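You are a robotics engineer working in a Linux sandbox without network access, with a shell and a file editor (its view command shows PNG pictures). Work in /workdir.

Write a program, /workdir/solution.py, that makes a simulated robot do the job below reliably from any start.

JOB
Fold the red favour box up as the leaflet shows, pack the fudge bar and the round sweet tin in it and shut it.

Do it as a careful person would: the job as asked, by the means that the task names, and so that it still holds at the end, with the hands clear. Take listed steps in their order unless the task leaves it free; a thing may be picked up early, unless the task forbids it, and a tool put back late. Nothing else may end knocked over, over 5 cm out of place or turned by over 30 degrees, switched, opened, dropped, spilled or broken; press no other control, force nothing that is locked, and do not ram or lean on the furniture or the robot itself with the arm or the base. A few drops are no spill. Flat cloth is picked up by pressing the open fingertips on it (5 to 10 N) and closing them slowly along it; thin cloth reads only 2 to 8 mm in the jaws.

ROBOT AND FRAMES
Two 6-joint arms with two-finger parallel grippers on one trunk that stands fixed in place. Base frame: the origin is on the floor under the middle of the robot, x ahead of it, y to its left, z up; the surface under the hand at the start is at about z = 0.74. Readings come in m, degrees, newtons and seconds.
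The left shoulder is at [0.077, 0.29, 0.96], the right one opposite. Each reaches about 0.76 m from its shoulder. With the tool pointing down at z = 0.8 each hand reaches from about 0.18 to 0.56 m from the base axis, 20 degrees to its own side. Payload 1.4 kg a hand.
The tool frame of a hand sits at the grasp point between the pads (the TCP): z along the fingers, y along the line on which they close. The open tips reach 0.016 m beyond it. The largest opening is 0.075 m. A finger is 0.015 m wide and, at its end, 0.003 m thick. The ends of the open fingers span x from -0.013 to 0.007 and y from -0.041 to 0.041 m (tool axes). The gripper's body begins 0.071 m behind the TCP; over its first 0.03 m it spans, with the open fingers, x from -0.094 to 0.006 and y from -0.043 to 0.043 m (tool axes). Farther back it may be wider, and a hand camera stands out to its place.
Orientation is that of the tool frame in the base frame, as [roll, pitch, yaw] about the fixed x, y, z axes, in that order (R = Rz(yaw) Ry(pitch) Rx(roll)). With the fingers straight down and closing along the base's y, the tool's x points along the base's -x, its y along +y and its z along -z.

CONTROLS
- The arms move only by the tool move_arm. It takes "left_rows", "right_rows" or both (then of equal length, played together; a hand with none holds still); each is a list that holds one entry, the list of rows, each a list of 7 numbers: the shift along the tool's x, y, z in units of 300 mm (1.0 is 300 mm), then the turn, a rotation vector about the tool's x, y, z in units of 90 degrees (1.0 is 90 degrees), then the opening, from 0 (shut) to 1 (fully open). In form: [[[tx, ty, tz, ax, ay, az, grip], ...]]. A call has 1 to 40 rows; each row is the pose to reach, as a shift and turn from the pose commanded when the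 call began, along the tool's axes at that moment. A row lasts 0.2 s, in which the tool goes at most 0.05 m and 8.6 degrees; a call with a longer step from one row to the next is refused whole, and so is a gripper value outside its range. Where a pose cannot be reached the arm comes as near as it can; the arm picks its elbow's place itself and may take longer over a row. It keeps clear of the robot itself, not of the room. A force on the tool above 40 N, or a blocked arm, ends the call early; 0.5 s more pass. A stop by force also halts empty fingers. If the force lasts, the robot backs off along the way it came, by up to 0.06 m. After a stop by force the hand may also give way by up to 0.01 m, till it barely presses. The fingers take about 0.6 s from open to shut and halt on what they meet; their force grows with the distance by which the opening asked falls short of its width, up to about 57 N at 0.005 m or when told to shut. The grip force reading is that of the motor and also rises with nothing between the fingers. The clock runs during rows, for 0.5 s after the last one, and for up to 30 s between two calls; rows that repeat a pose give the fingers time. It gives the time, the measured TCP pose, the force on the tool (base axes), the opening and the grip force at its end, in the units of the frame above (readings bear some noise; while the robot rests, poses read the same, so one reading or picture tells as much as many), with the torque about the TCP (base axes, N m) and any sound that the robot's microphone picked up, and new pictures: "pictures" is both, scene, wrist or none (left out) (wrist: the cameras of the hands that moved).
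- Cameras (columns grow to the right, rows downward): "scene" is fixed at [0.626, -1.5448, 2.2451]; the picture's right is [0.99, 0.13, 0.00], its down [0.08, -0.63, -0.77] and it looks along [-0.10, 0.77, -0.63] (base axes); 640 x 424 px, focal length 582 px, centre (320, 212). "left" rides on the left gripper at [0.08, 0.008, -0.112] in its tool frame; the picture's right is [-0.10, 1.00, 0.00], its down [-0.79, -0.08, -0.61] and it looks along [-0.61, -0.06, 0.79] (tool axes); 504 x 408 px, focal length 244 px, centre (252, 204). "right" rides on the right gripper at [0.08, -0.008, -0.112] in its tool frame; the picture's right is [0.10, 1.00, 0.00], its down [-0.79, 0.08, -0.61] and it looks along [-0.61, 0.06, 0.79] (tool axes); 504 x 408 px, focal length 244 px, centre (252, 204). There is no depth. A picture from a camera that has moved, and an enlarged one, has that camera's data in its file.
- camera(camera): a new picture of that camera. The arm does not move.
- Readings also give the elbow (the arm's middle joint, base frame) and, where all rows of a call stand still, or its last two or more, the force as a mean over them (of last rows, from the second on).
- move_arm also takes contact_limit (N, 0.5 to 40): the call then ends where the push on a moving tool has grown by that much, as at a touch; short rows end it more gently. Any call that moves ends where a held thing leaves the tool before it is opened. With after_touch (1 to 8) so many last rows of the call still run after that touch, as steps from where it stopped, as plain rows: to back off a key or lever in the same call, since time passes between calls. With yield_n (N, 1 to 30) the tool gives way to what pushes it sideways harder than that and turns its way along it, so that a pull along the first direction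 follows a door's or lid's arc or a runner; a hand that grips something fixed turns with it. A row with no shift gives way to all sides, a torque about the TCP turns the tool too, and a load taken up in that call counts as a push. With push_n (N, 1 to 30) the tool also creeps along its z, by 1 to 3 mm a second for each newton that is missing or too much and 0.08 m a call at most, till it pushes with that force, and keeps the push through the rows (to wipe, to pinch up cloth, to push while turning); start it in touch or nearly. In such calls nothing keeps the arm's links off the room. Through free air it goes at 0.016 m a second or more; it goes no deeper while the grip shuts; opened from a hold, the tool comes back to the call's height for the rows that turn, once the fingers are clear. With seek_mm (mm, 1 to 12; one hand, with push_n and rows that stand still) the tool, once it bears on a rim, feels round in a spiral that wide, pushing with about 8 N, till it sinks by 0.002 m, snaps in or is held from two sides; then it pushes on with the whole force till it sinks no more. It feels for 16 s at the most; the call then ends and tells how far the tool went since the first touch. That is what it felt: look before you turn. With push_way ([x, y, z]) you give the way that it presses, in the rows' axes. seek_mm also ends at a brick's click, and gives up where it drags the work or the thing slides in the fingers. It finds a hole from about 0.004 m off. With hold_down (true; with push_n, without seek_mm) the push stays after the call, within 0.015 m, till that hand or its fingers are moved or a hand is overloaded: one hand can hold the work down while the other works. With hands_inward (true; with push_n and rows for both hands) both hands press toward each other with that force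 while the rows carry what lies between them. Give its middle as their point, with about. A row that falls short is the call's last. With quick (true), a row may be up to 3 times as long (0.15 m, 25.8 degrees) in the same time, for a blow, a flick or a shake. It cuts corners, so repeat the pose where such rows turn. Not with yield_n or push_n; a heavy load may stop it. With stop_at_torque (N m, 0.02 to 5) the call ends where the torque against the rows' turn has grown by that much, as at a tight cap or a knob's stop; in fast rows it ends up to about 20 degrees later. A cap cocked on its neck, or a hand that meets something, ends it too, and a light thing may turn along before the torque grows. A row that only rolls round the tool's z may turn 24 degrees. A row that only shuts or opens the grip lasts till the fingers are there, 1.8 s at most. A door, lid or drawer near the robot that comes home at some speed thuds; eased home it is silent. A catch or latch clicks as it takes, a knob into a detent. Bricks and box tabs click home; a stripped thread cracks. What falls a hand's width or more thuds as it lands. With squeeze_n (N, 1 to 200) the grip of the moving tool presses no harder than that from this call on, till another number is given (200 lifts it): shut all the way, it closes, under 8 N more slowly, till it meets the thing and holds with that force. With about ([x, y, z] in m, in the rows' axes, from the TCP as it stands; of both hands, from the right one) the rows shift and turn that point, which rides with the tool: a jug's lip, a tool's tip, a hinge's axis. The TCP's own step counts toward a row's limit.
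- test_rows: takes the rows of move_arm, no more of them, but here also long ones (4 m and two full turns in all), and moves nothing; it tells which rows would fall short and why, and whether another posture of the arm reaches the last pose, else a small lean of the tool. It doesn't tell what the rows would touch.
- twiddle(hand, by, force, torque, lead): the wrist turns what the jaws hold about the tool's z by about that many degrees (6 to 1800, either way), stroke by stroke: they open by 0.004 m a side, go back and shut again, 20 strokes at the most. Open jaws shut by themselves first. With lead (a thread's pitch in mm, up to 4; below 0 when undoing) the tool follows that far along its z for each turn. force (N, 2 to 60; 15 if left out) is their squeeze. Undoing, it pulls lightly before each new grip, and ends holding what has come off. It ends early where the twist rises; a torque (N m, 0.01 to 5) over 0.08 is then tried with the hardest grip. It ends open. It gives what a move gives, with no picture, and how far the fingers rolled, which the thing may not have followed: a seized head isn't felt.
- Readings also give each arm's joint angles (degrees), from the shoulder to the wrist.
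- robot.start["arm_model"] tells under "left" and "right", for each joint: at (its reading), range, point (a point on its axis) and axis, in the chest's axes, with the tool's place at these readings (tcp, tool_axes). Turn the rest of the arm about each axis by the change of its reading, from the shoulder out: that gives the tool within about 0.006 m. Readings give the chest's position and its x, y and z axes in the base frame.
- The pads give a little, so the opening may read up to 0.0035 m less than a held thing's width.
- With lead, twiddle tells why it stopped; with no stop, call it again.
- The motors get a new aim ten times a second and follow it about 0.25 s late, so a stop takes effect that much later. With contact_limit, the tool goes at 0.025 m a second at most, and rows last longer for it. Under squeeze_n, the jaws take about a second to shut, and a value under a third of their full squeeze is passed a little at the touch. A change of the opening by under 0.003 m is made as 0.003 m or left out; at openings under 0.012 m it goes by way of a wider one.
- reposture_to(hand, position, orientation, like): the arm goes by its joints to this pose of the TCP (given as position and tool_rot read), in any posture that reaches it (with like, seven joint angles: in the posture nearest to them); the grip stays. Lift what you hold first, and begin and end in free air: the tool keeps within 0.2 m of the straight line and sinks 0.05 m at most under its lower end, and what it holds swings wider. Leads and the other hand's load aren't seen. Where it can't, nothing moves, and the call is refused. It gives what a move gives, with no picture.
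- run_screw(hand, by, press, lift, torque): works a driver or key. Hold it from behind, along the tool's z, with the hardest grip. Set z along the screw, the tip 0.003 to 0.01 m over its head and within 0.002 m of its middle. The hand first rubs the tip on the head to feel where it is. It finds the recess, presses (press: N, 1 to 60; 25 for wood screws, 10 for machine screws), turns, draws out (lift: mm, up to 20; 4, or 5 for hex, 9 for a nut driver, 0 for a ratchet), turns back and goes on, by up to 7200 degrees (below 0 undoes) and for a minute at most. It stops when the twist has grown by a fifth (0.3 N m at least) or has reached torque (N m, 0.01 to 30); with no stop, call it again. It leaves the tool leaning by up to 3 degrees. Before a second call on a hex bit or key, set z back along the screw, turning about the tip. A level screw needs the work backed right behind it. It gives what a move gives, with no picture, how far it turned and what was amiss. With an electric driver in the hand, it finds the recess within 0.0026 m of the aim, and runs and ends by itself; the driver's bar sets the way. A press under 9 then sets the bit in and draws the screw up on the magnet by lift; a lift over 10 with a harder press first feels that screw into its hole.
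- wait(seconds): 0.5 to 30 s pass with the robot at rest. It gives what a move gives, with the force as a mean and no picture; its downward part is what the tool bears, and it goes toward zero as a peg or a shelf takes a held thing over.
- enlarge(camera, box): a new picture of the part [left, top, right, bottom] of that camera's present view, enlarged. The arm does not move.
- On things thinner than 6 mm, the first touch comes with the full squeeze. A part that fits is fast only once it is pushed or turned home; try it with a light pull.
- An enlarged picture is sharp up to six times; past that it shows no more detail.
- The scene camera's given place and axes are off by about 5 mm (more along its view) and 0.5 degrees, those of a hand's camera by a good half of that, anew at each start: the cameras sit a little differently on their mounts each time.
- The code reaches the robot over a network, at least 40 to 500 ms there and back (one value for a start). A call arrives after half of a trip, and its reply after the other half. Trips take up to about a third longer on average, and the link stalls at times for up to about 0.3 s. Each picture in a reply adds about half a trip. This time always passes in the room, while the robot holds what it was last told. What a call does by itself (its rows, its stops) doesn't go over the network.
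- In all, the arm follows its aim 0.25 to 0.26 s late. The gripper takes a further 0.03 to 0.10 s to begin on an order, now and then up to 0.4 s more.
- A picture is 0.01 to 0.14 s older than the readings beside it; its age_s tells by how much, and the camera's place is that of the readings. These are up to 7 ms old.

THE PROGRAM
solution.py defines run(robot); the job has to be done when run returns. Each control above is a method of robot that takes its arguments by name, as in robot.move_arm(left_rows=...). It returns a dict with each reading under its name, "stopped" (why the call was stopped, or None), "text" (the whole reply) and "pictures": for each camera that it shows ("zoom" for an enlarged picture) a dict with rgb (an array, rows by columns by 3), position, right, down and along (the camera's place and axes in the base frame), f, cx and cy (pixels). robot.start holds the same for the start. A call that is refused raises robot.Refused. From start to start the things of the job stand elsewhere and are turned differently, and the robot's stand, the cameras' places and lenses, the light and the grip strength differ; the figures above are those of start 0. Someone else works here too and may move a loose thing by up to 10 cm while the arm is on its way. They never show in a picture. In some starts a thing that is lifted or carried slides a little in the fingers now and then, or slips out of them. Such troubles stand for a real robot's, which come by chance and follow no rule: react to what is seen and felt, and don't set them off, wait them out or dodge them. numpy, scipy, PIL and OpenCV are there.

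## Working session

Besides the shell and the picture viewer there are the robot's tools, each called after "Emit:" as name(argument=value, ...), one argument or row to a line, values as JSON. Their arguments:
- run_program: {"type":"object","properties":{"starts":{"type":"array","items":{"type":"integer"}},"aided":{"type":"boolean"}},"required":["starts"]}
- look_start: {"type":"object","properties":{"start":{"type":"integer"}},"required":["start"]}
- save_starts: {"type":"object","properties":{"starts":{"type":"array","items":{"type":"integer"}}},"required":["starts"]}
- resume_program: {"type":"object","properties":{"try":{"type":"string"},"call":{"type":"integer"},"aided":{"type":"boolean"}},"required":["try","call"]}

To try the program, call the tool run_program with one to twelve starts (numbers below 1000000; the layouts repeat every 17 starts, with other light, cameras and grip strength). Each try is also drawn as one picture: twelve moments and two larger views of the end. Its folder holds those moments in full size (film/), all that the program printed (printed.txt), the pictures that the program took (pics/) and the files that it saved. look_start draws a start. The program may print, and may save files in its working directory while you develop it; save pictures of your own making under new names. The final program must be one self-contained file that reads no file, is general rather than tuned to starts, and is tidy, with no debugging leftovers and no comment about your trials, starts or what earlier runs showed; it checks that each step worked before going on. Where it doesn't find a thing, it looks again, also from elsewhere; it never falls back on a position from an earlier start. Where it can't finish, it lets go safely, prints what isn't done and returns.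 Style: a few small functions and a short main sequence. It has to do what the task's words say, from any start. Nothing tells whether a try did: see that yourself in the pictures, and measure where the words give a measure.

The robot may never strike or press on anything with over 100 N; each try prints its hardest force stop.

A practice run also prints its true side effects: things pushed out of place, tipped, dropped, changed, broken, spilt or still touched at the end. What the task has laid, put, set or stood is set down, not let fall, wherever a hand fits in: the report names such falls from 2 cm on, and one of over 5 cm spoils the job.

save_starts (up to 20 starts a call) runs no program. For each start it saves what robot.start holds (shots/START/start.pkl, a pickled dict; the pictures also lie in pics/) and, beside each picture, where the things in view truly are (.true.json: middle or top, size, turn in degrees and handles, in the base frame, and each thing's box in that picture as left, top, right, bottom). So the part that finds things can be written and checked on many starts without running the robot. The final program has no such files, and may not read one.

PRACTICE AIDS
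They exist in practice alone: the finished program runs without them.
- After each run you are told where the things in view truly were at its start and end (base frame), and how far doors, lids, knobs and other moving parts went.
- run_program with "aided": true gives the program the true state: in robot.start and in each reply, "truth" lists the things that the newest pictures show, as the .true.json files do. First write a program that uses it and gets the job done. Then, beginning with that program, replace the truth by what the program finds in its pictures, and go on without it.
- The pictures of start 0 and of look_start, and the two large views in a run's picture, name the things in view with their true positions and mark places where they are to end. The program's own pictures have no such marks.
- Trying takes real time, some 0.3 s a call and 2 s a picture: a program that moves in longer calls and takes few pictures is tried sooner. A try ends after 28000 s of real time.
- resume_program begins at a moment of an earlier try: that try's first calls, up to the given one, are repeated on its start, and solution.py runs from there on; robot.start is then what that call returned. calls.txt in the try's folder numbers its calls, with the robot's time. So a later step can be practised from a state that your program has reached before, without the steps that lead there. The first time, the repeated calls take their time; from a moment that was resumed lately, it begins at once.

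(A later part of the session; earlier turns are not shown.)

```bash
cd /workdir/dev; sed -n 1,135p src/e_rig.py; cat > /tmp/e.py <<'E'
from ed import *
show('f','pushing');show('f','slip_under');show('f','sweep')
E
./py /tmp/e.py
```

```text
# ---------------------------------------------------------------- the robot as a whole

SCENE_SIZE = np.array([640, 424])
SIGHT = np.array([0, -sin(19), cos(19)])


def camera_of(picture):
    axes = Rotation.from_matrix(np.stack([picture["right"], picture["down"], picture["along"]], 1))
    return pose(picture["position"], axes.as_rotvec(degrees=True))


def slot(crease):
    return ANGLES.start + CREASES.index(crease)


class Rig:
    """The robot with its two arms and what it knows of the box and the room."""

    def __init__(self, robot):
        self.robot, self.readings, self.clicks = robot, dict(robot.start), 0
        self.left, self.right = self.arms = Arm(self, "left"), Arm(self, "right")
        mounts = {camera: camera_of(picture) for camera, picture in robot.start["pictures"].items()}
        self.tracker = Tracker(mounts | {arm.hand: inv(arm.reading()) @ mounts[arm.hand] for arm in self.arms})
        self.known, self.bent, self.trusted = dict.fromkeys(CREASES, 0), set(), set()
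        self.room, self.unpacked, self.scene_focal = Room(), list(GOODS), robot.start["pictures"]["scene"]["f"]
        self.expect_box(on_table(0.35, 0, 0))

    def call(self, control, **arguments):
        try:
            reply = getattr(self.robot, control)(**arguments)
        except self.robot.Refused as refusal:
            raise Failed(f"the robot refused a call ({refusal})") from refusal
        self.readings.update(reply)
        self.clicks += str(reply.get("heard")).count("click")
        return reply

    @property
    def box(self):
        return on_table(*self.tracker.state[SLIDE])

    @property
    def locked(self):
        return {crease for crease, angle in self.known.items() if angle}

    def angle(self, crease):
        return self.tracker.state[slot(crease)]

    def panels(self, angles=None, moved=np.eye(4)):
        """The poses of the panels as they are, or as they would be with some creases at other angles."""
        return panel_poses(moved @ self.box, [(angles or {}).get(crease, self.angle(crease)) for crease in CREASES])

    def hinge(self, crease):
        """The crease's frame: x along it, y over the unfolded panel, z the way that it folds."""
        return self.panels()[PANELS[crease].parent] @ PANELS[crease].hinge

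    def expect_box(self, T):
        self.tracker.state[SLIDE] = *T[:2, 3], turn_of(T)[2]

    def expect(self, angles):
        """Note that these creases are being bent and should come to rest near these angles."""
        for crease, angle in angles.items():
            self.known.pop(crease, None)
            self.bent |= {crease, PANELS[crease].parent} & (CREASES - self.known.keys())
            self.tracker.state[slot(crease)] = angle

    def lock(self, creases):
        """Note that these creases are now fixed at right angles."""
        for crease in creases:
            self.known[crease] = self.tracker.state[slot(crease)] = 90
            self.bent.discard(crease)

    def view(self, camera, span=0.32):
        if camera == "scene":
            x, y, z = apply(inv(self.tracker.mounts[camera]) @ self.box, (0, 0.05, 0.06))
            corners = np.array([(x - span, y - 0.75 * span), (x + span, y + 0.75 * span)]) * self.scene_focal / z
            window = (corners + SCENE_SIZE / 2).clip(0, SCENE_SIZE)
            picture = self.call("enlarge", camera=camera, box=window.astype(int).ravel().tolist())["pictures"]["zoom"]
        else:
            picture = self.call("camera", camera=camera)["pictures"][camera]
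        view = View(camera, picture, {arm.hand: (arm.joints, arm.width) for arm in self.arms})
        self.tracker.hide_robot(view)
        return view

    def sight(self, name, centre, reach):
        self.call("wait", seconds=0.5)
        view = self.view("right")
        self.room.locate(name, view, self.tracker.camera(view, self.tracker.state), centre, reach)

    def guess(self, views, far, turn, creases):
        """A rough state from a search for the box this far round, for a hand camera's tilt, and for these creases' angles."""
        state = self.tracker.search(views, self.tracker.state, SLIDE, (far, far, turn), far)
        for view in views[1:]:
            if view.camera not in self.trusted:
                state = self.tracker.search([view], state, ERRORS[view.camera].start + np.arange(9, 12), 10, 0.06)
        for crease in sorted(creases, key=slot):
            state = self.tracker.scan(views, state, crease)
        return state

    def look(self, span=0.32, far=0.14, turn=45):
        """Find the box and the angles of its creases anew, and return the views that bear them out."""
        views, tracker = [self.view(camera, span) for camera in ("scene", "left", "right")], self.tracker
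        tracker.reset(SLIDE, (0.015, 0.015, 4))
        tracker.reset(TILT, (0.0004, 0.2, 0.15), (TABLE + CARD / 2, 0, 0))
        for crease in CREASES:
            tracker.reset([slot(crease)], 1.5 if crease in self.known else 5, self.known.get(crease))
        for arm in self.arms:
            tracker.reset(JITTER[arm.hand], JITTER_SPREAD * (6 if arm.has_box or norm(arm.preload) > 2 else 1), 0)
        fits, free = [], CREASES - self.known.keys() | {"lid"}
        for search in ((0.006, 2, self.bent), (0.015, 5, free), (far, turn, free)):
            guess = self.guess(views, *search)
            fits.append(tracker.fit(views, guess))
            if fits[-1].surplus(0.7) > 10 and norm((fits[-1].state - guess)[:2]) < 0.006:
                break
        fit = max(fits, key=Fit.surplus)
        unmoved = norm((fit.state - tracker.state)[:2]) < 0.006
        if fit.surplus(0.4 if unmoved else 0.5) < 15:
            raise Failed("the box is not to be seen")
        self.trusted |= {view.camera for view, good in zip(views, fit.found > 0.5 * fit.due + 15) if good}
        fitting = [view for view, good in zip(views, fit.found >= 0.4 * fit.due) if good]
        tracker.state, tracker.doubt, *_ = fit if fitting == views else tracker.fit(fitting, fit.state)
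        self.bent.clear()
        return fitting


def watch(arm, place, target, roll=None, point=TIP * Z):
    """Take a point of the open hand to this place, with its camera on the target and, if given, its wrist near this roll."""
    poses = pose(place) @ ATTITUDES @ pose(-point)
    misses = np.degrees(np.arccos(unit(apply(inv(poses @ arm.rig.tracker.mounts[arm.hand]), target)) @ SIGHT))
    if roll is not None:
        misses = np.maximum(misses, 0.8 * abs(joints_for(arm.hand, poses)[:, 5] - roll))
    poses, misses = poses[misses < 50], misses[misses < 50]
    costs = arm.strain(Step(poses, JAWS))[1].sum(0) + misses**2 / 10
    arm.begin(Step(poses[costs < costs.min(initial=IMPOSSIBLE) + 12], JAWS))


def pushing(rig, panel, at, angles=None, push=0, off=0):
    """The shut fingertips on, or `off` mm from, a panel's outer face, at this place of the flat blank (mm)."""
    panels = rig.panels(angles)
    return Step(tips_at(apply(panels[panel], mm(*at, -1.4 - off))), force=push * panels[panel][:3, 2], panels=panels)
def slip_under(arm, steps, tilt):
    """Make these steps while the other hand tips the box by this angle."""
    box, level = arm.rig.box, arm.other.goal
    arm.other.move(Step(box @ tipping(arm.other, tilt) @ inv(box) @ level))
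    if arm.other.width > CARD + 0.0005:
        raise Failed("the box has slipped in the fingers")
    arm.move(*steps, pace=0.012)
    arm.other.move(Step(pose(0.003 * Z) @ level), pace=0.005)
def sweep(arm, crease, at, far, press):
    """Fold a panel over to this angle with the shut fingertips, press it there with this force, and let it spring back."""
    rig, start, rest = arm.rig, arm.rig.angle(crease), rest_after(far)
    lever = apply(inv(PANELS[crease].hinge), mm(*at, 0))[1]
    swaying = {} if rig.locked else {"lid": (0, 14, 28)}
    stops = [(angle, resistance(rig, crease, angle) / lever, 0) for angle in np.linspace(start, far, 2 + int((far - start) / 22))]
    stops = [(start, 0, 15), *stops, (far, press, 0), ((far + rest) / 2, 0, 3), (rest, 0, 10)]
    steps = approach(arm, *(pushing(rig, crease, at, {crease: angle} | swaying, push, off) for angle, push, off in stops))
    rig.expect({crease: rest})
    arm.move(*steps)
    rig.look()
```

```bash
cd /workdir/dev; cat > /tmp/e.py <<'E'
from ed import *
sub('g','''    for _ in range(3):
        arm.move(prop(backward))''','''    for _ in range(4):
        arm.move(prop(backward))''')
sub('g','''        uneven = rig.angle("back wall") - rig.angle("front wall")
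        if abs(uneven) < 2.5:
            break
        backward += np.clip(uneven, -6, 4)
    for crease, least in (("front wall", 83), ("back wall", 83), ("right outer wall", 25)):''','''        excess = rig.angle("back wall") - 87.9
        if abs(excess) < 1.8:
            break
        backward += np.clip(1.6 * excess, -6, 4)
    for crease, least in (("front wall", 80), ("back wall", 83), ("right outer wall", 25)):''')
sub('g','''    rig = arm.rig
    hold(arm.other, 75)
    steps = [Step(tips_at(apply(rig.box, mm(x * arm.side, 0, z))), panels=rig.panels(flap(arm, *angles)))''','''    rig = arm.rig
    hold(arm.other, 75)
    curl = np.array([rig.angle(crease) for crease in flap(arm, 0, 0, 0)]) * (0, 1, 1)
    steps = [Step(tips_at(apply(rig.box, mm(x * arm.side, 0, z))), panels=rig.panels(flap(arm, *curl + angles)))''')
sub('g','''(x * arm.side, 0), flap(arm, *angles), push, off)''','''(x * arm.side, 0), flap(arm, *curl + angles), push, off)''')
sub('g','''    rig.expect(flap(arm, 42, 2, 1))''','''    rig.expect(flap(arm, *curl + (42, 2, 1)))''')
sub('g','''            fold_ears(arm)
            raise_flap(arm)''','''            hold(arm.other, 75)
            fold_ears(arm)
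            raise_flap(arm)''')
sub('g','''    rig.expect(flap(arm, 48, 45, 55))
    for _ in range(4):
        if not rig.clicks:
            with suppress(Failed):
                arm.move(*steps, pace=0.012)
            if norm((arm.tool - nip.pose)[:3, 3]) > 0.035:
                raise Failed(f"the {inner} does not roll over")
            with suppress(Failed):
                stroke_down(arm, nip.pose)
            steps = [Step(pose(0.004 * Z) @ nip.pose, 0.02)]
''','''    require(rig, f"{arm.hand} outer wall", 25)
    rig.expect(flap(arm, 48, 45, 55))
    for first in (0, -6, -6):
        with suppress(Failed):
            arm.move(*steps[first:], pace=0.012)
        if norm((arm.tool - nip.pose)[:3, 3]) < 0.035:
            break
    else:
        raise Failed(f"the {inner} does not roll over")
    seat_tabs(arm, nip.pose)


def seat_tabs(arm, nip):
    for again in range(4):
        if not rig.clicks:
            with suppress(Failed):
                if again:
                    arm.move(Step(pose(0.004 * Z) @ nip, 0.02), pace=0.012)
            with suppress(Failed):
                stroke_down(arm, nip)
''')
sub('g','''(Step(pose(up * Z) @ nip.pose, jaws) for up, jaws in ((0, 0.03), (0.01, 0.045), (0.08, 0.045)))''','''(Step(pose(up * Z) @ nip, jaws) for up, jaws in ((0, 0.03), (0.01, 0.045), (0.08, 0.045)))''')
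show('g','roll_flap');show('g','seat_tabs');show('f','closing_along')
E
./py /tmp/e.py | tail -45; grep -n "roll_flap\|stroke_down" harness.py exp.py | head
```

```text
def roll_flap(arm):
    """The leading finger rolls the inner wall over the ears while the other backs the outer wall; then the jaws nip both."""
    rig, inner, out = arm.rig, f"{arm.hand} inner wall", arm.side * arm.rig.box[:3, 0]

    def rolling(x, off, angles, jaws, inward, down, tolerance):
        panels = rig.panels(flap(arm, *np.maximum(angles, now)))
        place = apply(panels[inner], mm(x * arm.side, 0, -1.4 - off))
        return one_finger(place, out, jaws, -inward * out - down * Z, panels, tolerance)

    def inside(x, z, angle, jaws, down):
        return one_finger(apply(rig.box, mm(x * arm.side, 0, z)), out, jaws, -down * Z, rig.panels(flap(arm, 90, 90, angle)))

    now = [rig.angle(crease) for crease in flap(arm, 0, 0, 0)]
    if now[0] > 80:
        steps = [inside(82, 90, 90, 0.045, 0), inside(82, 27, 90, 0.045, 0)]
    else:
        steps = [rolling(216, 12, now, 0, 0, 0, 70), rolling(214, 0, (58, 10, 8), 0.02, 2, 0, 60),
                 rolling(213, 0, (78, 20, 12), 0.06, 2, 1, 45), rolling(212, 0, (91, 50, 12), JAWS, 2, 2, 30),
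                 rolling(211, 0, (91, 76, 13), JAWS, 2, 3, 20), rolling(212, 0, (91, 95, 25), JAWS, 1, 3, 0),
                 rolling(214, 0, (90, 95, 48), 0.058, 0, 3, 0), inside(82, 27, 62, 0.035, 3)]
    *steps, nip = approach(arm, *steps, inside(84, 10, 72, 0.026, 3), inside(84, 10, 72, 0.026, 0), inside(100, 15, 90, 0.01, 0))
    require(rig, f"{arm.hand} outer wall", 25)
    rig.expect(flap(arm, 48, 45, 55))
    for first in (0, -6, -6):
        with suppress(Failed):
            arm.move(*steps[first:], pace=0.012)
        if norm((arm.tool - nip.pose)[:3, 3]) < 0.035:
            break
    else:
        raise Failed(f"the {inner} does not roll over")
    seat_tabs(arm, nip.pose)
def seat_tabs(arm, nip):
    for again in range(4):
        if not rig.clicks:
            with suppress(Failed):
                if again:
                    arm.move(Step(pose(0.004 * Z) @ nip, 0.02), pace=0.012)
            with suppress(Failed):
                stroke_down(arm, nip)
    arm.move(*(Step(pose(up * Z) @ nip, jaws) for up, jaws in ((0, 0.03), (0.01, 0.045), (0.08, 0.045))), squeeze_n=200)
exp.py:20:    rig.look();roll_flap(rig.right);rig.lock([*flap(rig.right, 90, 90, 90), "front wall", "back wall"]);flatten_top(rig.right)
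exp.py:23:    rig.look();prop_walls(rig);roll_flap(rig.right);rig.lock([*flap(rig.right, 90, 90, 90), "front wall", "back wall"]);flatten_top(rig.right)
exp.py:29:    roll_flap(rig.right)
exp.py:31:    global stroke_down
exp.py:32:    def stroke_down(*a): raise RuntimeError
exp.py:33:    rig.look();prop_walls(rig);roll_flap(rig.right)Traceback (most recent call last):
  File "/tmp/e.py", line 58, in <module>
    show('g','roll_flap');show('g','seat_tabs');show('f','closing_along')
                                                ~~~~^^^^^^^^^^^^^^^^^^^^^
  File "/workdir/dev/ed.py", line 16, in show
    ind=re.search(rf'^( *)(def|class) {n}\b',s,re.M)[1];i,j=span(s,n,ind);print(s[i:j])
        ~~~~~~~~~~~~~~~~~~~~~~~~~~~~~~~~~~~~~~~~~~~~^^^
TypeError: 'NoneType' object is not subscriptable
```

```bash
cd /workdir/dev; cat > /tmp/e.py <<'E'
from ed import *
sub('g','''    for first in (0, -6, -6):
        with suppress(Failed):
            arm.move(*steps[first:], pace=0.012)
        if norm((arm.tool - nip.pose)[:3, 3]) < 0.035:
            break
    else:
        raise Failed(f"the {inner} does not roll over")
    seat_tabs(arm, nip.pose)
''','''    for _ in range(3):
        with suppress(Failed):
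            arm.move(*steps, pace=0.012)
        short = norm((arm.tool - nip.pose)[:3, 3])
        if short < 0.035:
            return seat_tabs(arm, nip.pose)
        if short > 0.07:
            break
        steps = [Step(arm.tool, 0.05), Step(pose(0.018 * Z) @ steps[-3].pose, 0.05), *steps[-3:]]
    raise Failed(f"the {inner} does not roll over")
''')
fn('g','''def seat_tabs(arm, nip):
    """Stroke the double wall down till it clicks, and come off it."""
    for again in range(4):
        if not arm.rig.clicks:
            with suppress(Failed):
                if again:
                    arm.move(Step(pose(0.004 * Z) @ nip, 0.02), pace=0.012)
                stroke_down(arm, nip)
    arm.move(*(Step(pose(up * Z) @ nip, jaws) for up, jaws in ((0, 0.03), (0.01, 0.045), (0.08, 0.045))), squeeze_n=200)
''')
E
./py /tmp/e.py; sed -n 145,160p src/g_folding.py; cat go.py | head -50; (time python3 go.py local 5 sur-sl) 2>&1 | tail -12
```

```text
def raise_flap(arm):
    rig = arm.rig
    hold(arm.other, 75)
    curl = np.array([rig.angle(crease) for crease in flap(arm, 0, 0, 0)]) * (0, 1, 1)
    steps = [Step(tips_at(apply(rig.box, mm(x * arm.side, 0, z))), panels=rig.panels(flap(arm, *curl + angles)))
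             for x, z, angles in ((268, 14, (0, 0, 0)), (192, 14, (30, 4, 3)), (188, 40, (34, 8, 7)))]
    steps += [pushing(rig, f"{arm.hand} inner wall", (x * arm.side, 0), flap(arm, *curl + angles), push, off)
              for x, angles, push, off in ((200, (42, 6, 5), 1, 0), (203, (60, 7, 6), 1.5, 0), (205, (78, 8, 7), 2, 0),
                                           (205, (96, 10, 8), 2.5, 0), (205, (70, 3, 2), 0, 0), (205, (42, 0, 0), 0, 8))]
    steps = approach(arm, *steps)
    slip_under(arm, steps[:2], 13 if rig.locked else 9)
    rig.expect(flap(arm, *curl + (42, 2, 1)))
    arm.move(*steps[2:], pace=0.012)
    rig.look()
    require(rig, f"{arm.hand} outer wall", 28)

"""go.py real|local START[,START] stage,stage [from=mark[@rundir]] [set=code] [k=v sim options]"""
import sys,os,glob,zlib,base64,pickle,re,time
os.environ['OPENBLAS_NUM_THREADS']='1'
sys.path.insert(0,'/workdir/dev')
mode,starts,todo=sys.argv[1],sys.argv[2].split(','),sys.argv[3].split(',');opt=dict(a.split('=',1) for a in sys.argv[4:]);start=int(starts[0])
frm=opt.pop('from',None);cols=int(opt.pop('cols',4));exp=opt.pop('exp','exp.py');show=opt.pop('v','.?!M');wd=opt.pop('wd',f'/tmp/loc{start}');res=''
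if frm:
    M=[]
    for s in starts:
        if mode=='local': f=f'{wd}/mark_{frm}.pkl'
        elif frm.startswith('look'): f=glob.glob(f"/workdir/runs/{frm.split('@')[1]}*_start{s}/{frm.split('@')[0]}.pkl")[0]
        else: f=sorted(glob.glob(f"/workdir/runs/{frm.split('@')[1] if '@' in frm else ''}*_start{s}/mark_{frm.split('@')[0]}.pkl"))[-1]
        M.append(pickle.load(open(f,'rb')))
        if frm.startswith('look'): M[-1].pop('views');M[-1]['room']=pickle.load(open(sorted(glob.glob(f'/workdir/runs/*_start{s}/mark_*.pkl'),key=os.path.getmtime)[-1],'rb'))['room']
        if mode=='real': print('resume try',f.split('/')[-2],'call',M[-1]['dev']['n'])
    res=base64.b64encode(zlib.compress(pickle.dumps(M))).decode()
src=''.join(open(f).read() for f in sorted(glob.glob('/workdir/dev/src/*.py')))+open('/workdir/dev/harness.py').read()+open('/workdir/dev/'+exp).read()+f'\nSTART={start}\nTODO={todo!r}\nRESUME={res!r}\n'+opt.pop('set','')+'\n'
if mode=='real': open('/workdir/solution.py','w').write(src);sys.exit()
import sim,util
os.makedirs(wd,exist_ok=True);os.chdir(wd)
for f in glob.glob('*.png')+glob.glob('look*'): os.remove(f)
open('prog.py','w').write(src);t0=time.time()
robot=pickle.load(open(f'sim_{frm}.pkl','rb')) if frm else sim.Sim(start,**{k:eval(v) for k,v in opt.items()})
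G={};exec(compile(src,wd+'/prog.py','exec'),G);G['run'](robot)
print(''.join(l for l in open('log.txt') if (l[0] in show or l[0] not in '.+?!M') and not re.match(r'\. \d+ (end_front|let_go)',l)),f'real {time.time()-t0:.0f}s')
f=sorted(glob.glob('z*.png'),key=lambda s:int(re.findall(r'\d+',s)[0]))
if f: util.montage(f,cols,'/workdir/pics/z.png')
. 284 roke_down r 145 -7 5 e -1 0 -1 F 2 -1 7 w2.4/0  rwt:30 riw:70 Rf+/rwt=34 Rf+/riw=15 Rf-/riw=19
. 285 roke_down r 142 -7 5 e -3 0 0 F 2 0 3 w19.9/0  rwt:38 riw:55 Rf+/riw=55 Rf-/riw=62 Rf+/row=4
. 286 seat_tabs r 98 0 94 e -7 0 -1 F 0 0 0 w45.0/0  rfe:81 row:36 riw:52 Rf+/row=4 Rf-/riw=8 Rf+sh/rfe=1 Rf-/rwt=3 Rf+/rfe=1
! 292 look confirm 0.47** LOST d -4 -32 0 lfe:92/124 lbe:93/133
! Failed: the box is not to be seen
. 292  l -71 20 61 e -7 18 -6 F -1 2 24 w75.0/0  row:29 rwt:40 riw:57 Lf+/lfe=7 Lf-mid/lbe=18
. 292  r 80 -16 93 e -3 -2 2 F 0 -1 2 w-1.8/0  
 real 131s

real	2m11.090s
user	2m8.340s
sys	0m2.724s
```

```bash
cd /workdir/dev; python3 go.py real 0 sur-end set="RETRY=1;ONCE=()"; python3 -m py_compile /workdir/solution.py
```

```text
(no output)
```

Emit:
run_program(
  starts=[73,74,75,76,77,78,79,80,81,82,83,84],
  aided=false,
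)

```text
start 73: the program ran to its end; ended at 905 s after 546 calls; force stops 0; side effects: none; picture: runs/085_start73/film.png
truly, at the start (base frame, m): red favour box middle [0.261, 0.248, 0.741], turned -32.0 degrees; fudge bar middle [0.459, -0.063, 0.758], turned -174.0 degrees; red favour box inside top [0.263, 0.252, 0.743], turned -32.0 degrees; round sweet tin middle [0.463, -0.168, 0.759], turned -178.0 degrees; red favour box back wall middle [0.313, 0.333, 0.741], turned to -0.0 degrees (shut 90.0, open 0.0); red favour box right outer wall middle [0.381, 0.174, 0.741], turned to 0.0 degrees (shut 90.0, open 0.0); red favour box right back ear middle [0.427, 0.26, 0.741], turned to 0.0 degrees (shut 90.0, open 0.0); red favour box front wall middle [0.209, 0.164, 0.741], turned to 0.0 degrees (shut 90.0, open 0.0); red favour box right wall top middle [0.411, 0.155, 0.741], turned to 0.0 degrees (shut 90.0, open 0.0); red favour box right front ear middle [0.324, 0.094, 0.741], turned to -0.0 degrees (shut 90.0, open 0.0); red favour box lid middle [0.364, 0.415, 0.741], turned to 0.0 degrees (shut 90.0, open 0.0); red favour box right inner wall middle [0.441, 0.136, 0.741], turned to 0.0 degrees (shut 90.0, open 0.0); red favour box left outer wall middle [0.141, 0.323, 0.741], turned to 0.0 degrees (shut 90.0, open 0.0); red favour box left back ear middle [0.198, 0.402, 0.741], turned to 0.0 degrees (shut 90.0, open 0.0); red favour box right lid wing middle [0.468, 0.352, 0.741], turned to 0.0 degrees (shut 90.0, open 0.0); red favour box left front ear middle [0.095, 0.236, 0.741], turned to -0.0 degrees (shut 90.0, open 0.0)
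truly, at the end (base frame, m): red favour box middle [0.379, 0.137, 0.741], turned -49.0 degrees; red favour box left wall top middle [0.31, 0.217, 0.806], turned to 92.6 degrees (shut 90.0, open 0.0); red favour box left outer wall middle [0.308, 0.219, 0.774], turned to 89.6 degrees (shut 90.0, open 0.0); red favour box left lid wing middle [0.315, 0.21, 0.78], turned to 89.1 degrees (shut 90.0, open 0.0); red favour box left inner wall middle [0.313, 0.214, 0.774], turned to 86.8 degrees (shut 90.0, open 0.0); red favour box lid middle [0.379, 0.137, 0.804], turned to 90.9 degrees (shut 90.0, open 0.0); sweets parts board middle [0.462, -0.113, 0.744], turned -177.0 degrees; red favour box back wall middle [0.429, 0.18, 0.774], turned to 91.2 degrees (shut 90.0, open 0.0); red favour box right wall top middle [0.448, 0.057, 0.806], turned to 92.6 degrees (shut 90.0, open 0.0); red favour box front wall middle [0.328, 0.093, 0.774], turned to 89.2 degrees (shut 90.0, open 0.0); red favour box right lid wing middle [0.442, 0.063, 0.78], turned to 89.1 degrees (shut 90.0, open 0.0); red favour box right outer wall middle [0.45, 0.055, 0.774], turned to 89.6 degrees (shut 90.0, open 0.0); red favour box right inner wall middle [0.445, 0.06, 0.774], turned to 86.8 degrees (shut 90.0, open 0.0); leaflet middle [0.544, 0.61, 0.873], turned -45.0 degrees
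truly, parts that move: red favour box back wall turns from 90 (shut) to 0 (open) degrees: -0 at the start, -0.1 to 121.3 on the way, 91.2 at the end; red favour box right outer wall turns from 90 (shut) to 0 (open) degrees: 0 at the start, -0.1 to 90.4 on the way, 89.6 at the end; red favour box right back ear turns from 90 (shut) to 0 (open) degrees: 0 at the start, 0 to 172 on the way, 89.6 at the end; red favour box front wall turns from 90 (shut) to 0 (open) degrees: 0 at the start, 0 to 136.6 on the way, 89.2 at the end; red favour box right wall top turns from 90 (shut) to 0 (open) degrees: 0 at the start, -0.1 to 93.4 on the way, 92.6 at the end; red favour box right front ear turns from 90 (shut) to 0 (open) degrees: -0 at the start, -2.8 to 90.1 on the way, 89.6 at the end; red favour box lid turns from 90 (shut) to 0 (open) degrees: 0 at the start, -2.5 to 90.9 on the way, 90.9 at the end; red favour box right inner wall turns from 90 (shut) to 0 (open) degrees: 0 at the start, -0.1 to 110.4 on the way, 86.8 at the end

start 74: the program ran to its end; ended at 1024 s after 591 calls; force stops 0; side effects: none; picture: runs/085_start74/film.png
truly, at the start (base frame, m): red favour box middle [0.387, 0.187, 0.741], turned -58.0 degrees; fudge bar middle [0.384, -0.223, 0.758], turned -86.0 degrees; red favour box inside top [0.39, 0.189, 0.743], turned -58.0 degrees; round sweet tin middle [0.489, -0.223, 0.759], turned -90.0 degrees; left small pail handle middle [0.347, -0.708, 0.929], turned to -0.0 degrees (shut 0.0, open 266.0); small tin pail middle [0.312, -0.728, 0.925], turned -60.0 degrees; red favour box front wall middle [0.304, 0.134, 0.741], turned to 0.0 degrees (shut 90.0, open 0.0); red favour box left front ear middle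 [0.232, 0.249, 0.741], turned to -0.0 degrees (shut 90.0, open 0.0); red favour box left outer wall middle [0.311, 0.306, 0.741], turned to 0.0 degrees (shut 90.0, open 0.0); red favour box right front ear middle [0.377, 0.021, 0.741], turned to -0.0 degrees (shut 90.0, open 0.0); red favour box left wall top middle [0.292, 0.336, 0.741], turned to 0.0 degrees (shut 90.0, open 0.0); red favour box back wall middle [0.471, 0.24, 0.741], turned to -0.0 degrees (shut 90.0, open 0.0); red favour box right outer wall middle [0.463, 0.068, 0.741], turned to 0.0 degrees (shut 90.0, open 0.0); red favour box left inner wall middle [0.273, 0.366, 0.741], turned to 0.0 degrees (shut 90.0, open 0.0); red favour box left back ear middle [0.397, 0.353, 0.741], turned to 0.0 degrees (shut 90.0, open 0.0); red favour box right wall top middle [0.482, 0.038, 0.741], turned to 0.0 degrees (shut 90.0, open 0.0)
truly, at the end (base frame, m): red favour box left wall top middle [0.32, 0.212, 0.806], turned to 92.8 degrees (shut 90.0, open 0.0); red favour box left outer wall middle [0.318, 0.215, 0.774], turned to 89.6 degrees (shut 90.0, open 0.0); red favour box left lid wing middle [0.325, 0.206, 0.78], turned to 89.1 degrees (shut 90.0, open 0.0); red favour box left inner wall middle [0.322, 0.209, 0.774], turned to 86.5 degrees (shut 90.0, open 0.0); sweets parts board middle [0.434, -0.223, 0.744], turned -90.0 degrees; red favour box lid middle [0.388, 0.132, 0.804], turned to 90.9 degrees (shut 90.0, open 0.0); red favour box back wall middle [0.438, 0.175, 0.774], turned to 91.2 degrees (shut 90.0, open 0.0); red favour box right wall top middle [0.456, 0.052, 0.806], turned to 91.9 degrees (shut 90.0, open 0.0); red favour box front wall middle [0.337, 0.089, 0.774], turned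 to 89.2 degrees (shut 90.0, open 0.0); red favour box right lid wing middle [0.451, 0.058, 0.78], turned to 89.1 degrees (shut 90.0, open 0.0); red favour box right outer wall middle [0.459, 0.05, 0.774], turned to 89.6 degrees (shut 90.0, open 0.0); red favour box right inner wall middle [0.454, 0.055, 0.774], turned to 87.5 degrees (shut 90.0, open 0.0)
truly, parts that move: left small pail handle turns from 0 (shut) to 266 (open) degrees: -0 at the start, -0 to -0 on the way, -0 at the end; red favour box front wall turns from 90 (shut) to 0 (open) degrees: 0 at the start, 0 to 135.8 on the way, 89.2 at the end; red favour box left front ear turns from 90 (shut) to 0 (open) degrees: -0 at the start, -1.8 to 90 on the way, 89.6 at the end; red favour box left outer wall turns from 90 (shut) to 0 (open) degrees: 0 at the start, 0 to 90.4 on the way, 89.6 at the end; red favour box right front ear turns from 90 (shut) to 0 (open) degrees: -0 at the start, -1.8 to 90 on the way, 89.6 at the end; red favour box left wall top turns from 90 (shut) to 0 (open) degrees: 0 at the start, -0.1 to 98.2 on the way, 92.8 at the end; red favour box back wall turns from 90 (shut) to 0 (open) degrees: -0 at the start, -0.1 to 121 on the way, 91.2 at the end; red favour box right outer wall turns from 90 (shut) to 0 (open) degrees: 0 at the start, 0 to 90.4 on the way, 89.6 at the end

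start 75: the program ran to its end; ended at 1143 s after 549 calls; force stops 0; side effects: none; picture: runs/085_start75/film.png
truly, at the start (base frame, m): red favour box middle [0.28, 0.199, 0.741], turned -78.0 degrees; fudge bar middle [0.629, -0.1, 0.758], turned 38.0 degrees; red favour box inside top [0.284, 0.2, 0.743], turned -78.0 degrees; round sweet tin middle [0.571, -0.013, 0.759], turned 34.0 degrees; red favour box back wall middle [0.377, 0.22, 0.741], turned to -0.0 degrees (shut 90.0, open 0.0); red favour box lid middle [0.472, 0.241, 0.741], turned to 0.0 degrees (shut 90.0, open 0.0); red favour box right back ear middle [0.404, 0.088, 0.741], turned to 0.0 degrees (shut 90.0, open 0.0); red favour box left back ear middle [0.347, 0.352, 0.741], turned to 0.0 degrees (shut 90.0, open 0.0); red favour box right outer wall middle [0.31, 0.062, 0.741], turned to 0.0 degrees (shut 90.0, open 0.0); red favour box left outer wall middle [0.25, 0.337, 0.741], turned to 0.0 degrees (shut 90.0, open 0.0); red favour box front wall middle [0.183, 0.178, 0.741], turned to 0.0 degrees (shut 90.0, open 0.0); red favour box right lid wing middle [0.499, 0.123, 0.741], turned to 0.0 degrees (shut 90.0, open 0.0); red favour box right wall top middle [0.317, 0.027, 0.741], turned to 0.0 degrees (shut 90.0, open 0.0); red favour box left lid wing middle [0.447, 0.36, 0.741], turned to 0.0 degrees (shut 90.0, open 0.0); red favour box left wall top middle [0.242, 0.372, 0.741], turned to 0.0 degrees (shut 90.0, open 0.0); red favour box right front ear middle [0.213, 0.047, 0.741], turned to -0.0 degrees (shut 90.0, open 0.0)
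truly, at the end (base frame, m): red favour box left wall top middle [0.318, 0.208, 0.806], turned to 93.2 degrees (shut 90.0, open 0.0); red favour box left outer wall middle [0.316, 0.211, 0.774], turned to 89.6 degrees (shut 90.0, open 0.0); red favour box left lid wing middle [0.323, 0.202, 0.78], turned to 89.1 degrees (shut 90.0, open 0.0); red favour box left inner wall middle [0.32, 0.205, 0.774], turned to 86.2 degrees (shut 90.0, open 0.0); red favour box lid middle [0.387, 0.129, 0.804], turned to 90.9 degrees (shut 90.0, open 0.0); red favour box back wall middle [0.437, 0.172, 0.774], turned to 91.2 degrees (shut 90.0, open 0.0); red favour box right wall top middle [0.456, 0.049, 0.806], turned to 92.1 degrees (shut 90.0, open 0.0); red favour box front wall middle [0.336, 0.085, 0.774], turned to 89.2 degrees (shut 90.0, open 0.0); red favour box tuck flap middle [0.338, 0.087, 0.773], turned to 88.8 degrees (shut 90.0, open 0.0); red favour box right lid wing middle [0.45, 0.055, 0.78], turned to 89.1 degrees (shut 90.0, open 0.0); red favour box right outer wall middle [0.458, 0.047, 0.774], turned to 89.6 degrees (shut 90.0, open 0.0); red favour box right inner wall middle [0.453, 0.052, 0.774], turned to 87.3 degrees (shut 90.0, open 0.0); leaflet middle [0.596, 0.551, 0.873], turned -47.0 degrees; sweets parts board middle [0.601, -0.059, 0.744], turned 34.0 degrees
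truly, parts that move: red favour box back wall turns from 90 (shut) to 0 (open) degrees: -0 at the start, -0.1 to 121.8 on the way, 91.2 at the end; red favour box lid turns from 90 (shut) to 0 (open) degrees: 0 at the start, -1.8 to 90.9 on the way, 90.9 at the end; red favour box right back ear turns from 90 (shut) to 0 (open) degrees: 0 at the start, 0 to 90 on the way, 89.6 at the end; red favour box left back ear turns from 90 (shut) to 0 (open) degrees: 0 at the start, 0 to 90 on the way, 89.6 at the end; red favour box right outer wall turns from 90 (shut) to 0 (open) degrees: 0 at the start, -0.1 to 90.4 on the way, 89.6 at the end; red favour box left outer wall turns from 90 (shut) to 0 (open) degrees: 0 at the start, 0 to 90.4 on the way, 89.6 at the end; red favour box front wall turns from 90 (shut) to 0 (open) degrees: 0 at the start, 0 to 136.1 on the way, 89.2 at the end; red favour box right lid wing turns from 90 (shut) to 0 (open) degrees: 0 at the start, -0.5 to 89.1 on the way, 89.1 at the end

start 76: the program ran to its end; ended at 906 s after 531 calls; force stops 0; side effects: none; picture: runs/085_start76/film.png
truly, at the start (base frame, m): red favour box middle [0.314, 0.192, 0.741], turned -7.0 degrees; fudge bar middle [0.491, -0.024, 0.758], turned -115.0 degrees; red favour box inside top [0.314, 0.196, 0.743], turned -7.0 degrees; round sweet tin middle [0.583, -0.075, 0.759], turned -119.0 degrees; red favour box back wall middle [0.326, 0.291, 0.741], turned to -0.0 degrees (shut 90.0, open 0.0); red favour box front wall middle [0.302, 0.094, 0.741], turned to 0.0 degrees (shut 90.0, open 0.0); red favour box right outer wall middle [0.454, 0.176, 0.741], turned to 0.0 degrees (shut 90.0, open 0.0); red favour box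 right back ear middle [0.459, 0.274, 0.741], turned to 0.0 degrees (shut 90.0, open 0.0); red favour box right wall top middle [0.49, 0.172, 0.741], turned to 0.0 degrees (shut 90.0, open 0.0); red favour box right front ear middle [0.436, 0.08, 0.741], turned to -0.0 degrees (shut 90.0, open 0.0); red favour box left outer wall middle [0.174, 0.209, 0.741], turned to 0.0 degrees (shut 90.0, open 0.0); red favour box left back ear middle [0.191, 0.305, 0.741], turned to 0.0 degrees (shut 90.0, open 0.0); red favour box lid middle [0.337, 0.388, 0.741], turned to 0.0 degrees (shut 90.0, open 0.0); water jug middle [0.46, -0.629, 0.865], turned 135.0 degrees; red favour box right inner wall middle [0.525, 0.168, 0.741], turned to 0.0 degrees (shut 90.0, open 0.0); red favour box left front ear middle [0.169, 0.111, 0.741], turned to -0.0 degrees (shut 90.0, open 0.0)
truly, at the end (base frame, m): red favour box left wall top middle [0.287, 0.21, 0.806], turned to 92.7 degrees (shut 90.0, open 0.0); red favour box left lid wing middle [0.292, 0.204, 0.78], turned to 89.1 degrees (shut 90.0, open 0.0); red favour box left outer wall middle [0.285, 0.213, 0.774], turned to 89.6 degrees (shut 90.0, open 0.0); red favour box left inner wall middle [0.289, 0.208, 0.774], turned to 86.6 degrees (shut 90.0, open 0.0); red favour box lid middle [0.357, 0.132, 0.804], turned to 90.9 degrees (shut 90.0, open 0.0); red favour box back wall middle [0.406, 0.176, 0.774], turned to 91.2 degrees (shut 90.0, open 0.0); red favour box right wall top middle [0.427, 0.054, 0.806], turned to 92.2 degrees (shut 90.0, open 0.0); red favour box front wall middle [0.307, 0.087, 0.774], turned to 89.2 degrees (shut 90.0, open 0.0); red favour box right lid wing middle [0.422, 0.059, 0.78], turned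 to 89.1 degrees (shut 90.0, open 0.0); red favour box right outer wall middle [0.429, 0.051, 0.774], turned to 89.6 degrees (shut 90.0, open 0.0); red favour box tuck flap middle [0.309, 0.089, 0.773], turned to 88.8 degrees (shut 90.0, open 0.0); red favour box right inner wall middle [0.424, 0.056, 0.774], turned to 87.2 degrees (shut 90.0, open 0.0); sweets parts board middle [0.536, -0.048, 0.744], turned -119.0 degrees; leaflet middle [0.615, 0.572, 0.873], turned -51.0 degrees
truly, parts that move: red favour box back wall turns from 90 (shut) to 0 (open) degrees: -0 at the start, -0.1 to 121.9 on the way, 91.2 at the end; red favour box front wall turns from 90 (shut) to 0 (open) degrees: 0 at the start, 0 to 136 on the way, 89.2 at the end; red favour box right outer wall turns from 90 (shut) to 0 (open) degrees: 0 at the start, -1.8 to 90.4 on the way, 89.6 at the end; red favour box right back ear turns from 90 (shut) to 0 (open) degrees: 0 at the start, 0 to 135.4 on the way, 89.6 at the end; red favour box right wall top turns from 90 (shut) to 0 (open) degrees: 0 at the start, -0.8 to 97.8 on the way, 92.2 at the end; red favour box right front ear turns from 90 (shut) to 0 (open) degrees: -0 at the start, -2.1 to 90 on the way, 89.6 at the end; red favour box left outer wall turns from 90 (shut) to 0 (open) degrees: 0 at the start, 0 to 90.2 on the way, 89.6 at the end; red favour box left back ear turns from 90 (shut) to 0 (open) degrees: 0 at the start, 0 to 89.8 on the way, 89.6 at the end

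start 77: the program ran to its end; ended at 1000 s after 517 calls; force stops 0; side effects: none; picture: runs/085_start77/film.png
truly, at the start (base frame, m): red favour box middle [0.395, 0.23, 0.741], turned -80.0 degrees; fudge bar middle [0.452, -0.164, 0.758], turned -131.0 degrees; red favour box inside top [0.399, 0.23, 0.743], turned -80.0 degrees; round sweet tin middle [0.526, -0.239, 0.759], turned -135.0 degrees; shredded paper tuft middle [0.378, -0.616, 0.983], turned -60.0 degrees; left small pail handle middle [0.397, -0.658, 0.929], turned to -0.0 degrees (shut 0.0, open 266.0); small tin pail middle [0.362, -0.678, 0.925], turned -60.0 degrees; red favour box right front ear middle [0.322, 0.08, 0.741], turned to -0.0 degrees (shut 90.0, open 0.0); red favour box front wall middle [0.298, 0.213, 0.741], turned to 0.0 degrees (shut 90.0, open 0.0); red favour box right outer wall middle [0.419, 0.091, 0.741], turned to 0.0 degrees (shut 90.0, open 0.0); red favour box right wall top middle [0.425, 0.055, 0.741], turned to 0.0 degrees (shut 90.0, open 0.0); red favour box right inner wall middle [0.431, 0.02, 0.741], turned to 0.0 degrees (shut 90.0, open 0.0); red favour box left front ear middle [0.276, 0.346, 0.741], turned to -0.0 degrees (shut 90.0, open 0.0); red favour box right back ear middle [0.515, 0.113, 0.741], turned to 0.0 degrees (shut 90.0, open 0.0); red favour box back wall middle [0.493, 0.246, 0.741], turned to -0.0 degrees (shut 90.0, open 0.0); red favour box left outer wall middle [0.372, 0.369, 0.741], turned to 0.0 degrees (shut 90.0, open 0.0)
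truly, at the end (base frame, m): red favour box left wall top middle [0.303, 0.212, 0.806], turned to 93.0 degrees (shut 90.0, open 0.0); red favour box left outer wall middle [0.301, 0.215, 0.774], turned to 89.6 degrees (shut 90.0, open 0.0); red favour box left lid wing middle [0.308, 0.206, 0.78], turned to 89.1 degrees (shut 90.0, open 0.0); red favour box left inner wall middle [0.305, 0.209, 0.774], turned to 86.4 degrees (shut 90.0, open 0.0); red favour box lid middle [0.37, 0.132, 0.804], turned to 90.9 degrees (shut 90.0, open 0.0); red favour box back wall middle [0.421, 0.174, 0.774], turned to 91.2 degrees (shut 90.0, open 0.0); red favour box right wall top middle [0.438, 0.051, 0.806], turned to 92.1 degrees (shut 90.0, open 0.0); sweets parts board middle [0.487, -0.2, 0.744], turned -135.0 degrees; red favour box front wall middle [0.319, 0.088, 0.774], turned to 89.2 degrees (shut 90.0, open 0.0); red favour box right lid wing middle [0.432, 0.056, 0.78], turned to 89.1 degrees (shut 90.0, open 0.0); red favour box right outer wall middle [0.44, 0.048, 0.774], turned to 89.6 degrees (shut 90.0, open 0.0); red favour box right inner wall middle [0.435, 0.054, 0.774], turned to 87.3 degrees (shut 90.0, open 0.0)
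truly, parts that move: left small pail handle turns from 0 (shut) to 266 (open) degrees: -0 at the start, -0 to -0 on the way, -0 at the end; red favour box right front ear turns from 90 (shut) to 0 (open) degrees: -0 at the start, -1.3 to 90 on the way, 89.6 at the end; red favour box front wall turns from 90 (shut) to 0 (open) degrees: 0 at the start, 0 to 135.2 on the way, 89.2 at the end; red favour box right outer wall turns from 90 (shut) to 0 (open) degrees: 0 at the start, -0.1 to 90.4 on the way, 89.6 at the end; red favour box right wall top turns from 90 (shut) to 0 (open) degrees: 0 at the start, -0.1 to 98.1 on the way, 92.1 at the end; red favour box right inner wall turns from 90 (shut) to 0 (open) degrees: 0 at the start, -0.1 to 106.8 on the way, 87.3 at the end; red favour box left front ear turns from 90 (shut) to 0 (open) degrees: -0 at the start, -1.3 to 90 on the way, 89.6 at the end; red favour box right back ear turns from 90 (shut) to 0 (open) degrees: 0 at the start, 0 to 90 on the way, 89.6 at the end

start 78: the program ran to its end; ended at 1222 s after 585 calls; force stops 0; side effects: none; picture: runs/085_start78/film.png
truly, at the start (base frame, m): red favour box middle [0.265, 0.15, 0.741], turned -37.0 degrees; fudge bar middle [0.592, -0.046, 0.758], turned -151.0 degrees; red favour box inside top [0.267, 0.153, 0.743], turned -37.0 degrees; round sweet tin middle [0.637, -0.141, 0.759], turned -155.0 degrees; red favour box back wall middle [0.324, 0.229, 0.741], turned to -0.0 degrees (shut 90.0, open 0.0); red favour box lid middle [0.383, 0.307, 0.741], turned to 0.0 degrees (shut 90.0, open 0.0); red favour box right back ear middle [0.431, 0.147, 0.741], turned to 0.0 degrees (shut 90.0, open 0.0); red favour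 box left back ear middle [0.215, 0.309, 0.741], turned to 0.0 degrees (shut 90.0, open 0.0); red favour box right lid wing middle [0.48, 0.235, 0.741], turned to 0.0 degrees (shut 90.0, open 0.0); red favour box left lid wing middle [0.286, 0.381, 0.741], turned to 0.0 degrees (shut 90.0, open 0.0); red favour box right outer wall middle [0.377, 0.065, 0.741], turned to 0.0 degrees (shut 90.0, open 0.0); red favour box left outer wall middle [0.152, 0.234, 0.741], turned to 0.0 degrees (shut 90.0, open 0.0); red favour box tuck flap middle [0.439, 0.382, 0.741], turned to -0.0 degrees (shut 90.0, open 0.0); red favour box front wall middle [0.205, 0.071, 0.741], turned to 0.0 degrees (shut 90.0, open 0.0); red favour box right wall top middle [0.406, 0.044, 0.741], turned to 0.0 degrees (shut 90.0, open 0.0); red favour box left wall top middle [0.123, 0.256, 0.741], turned to 0.0 degrees (shut 90.0, open 0.0)
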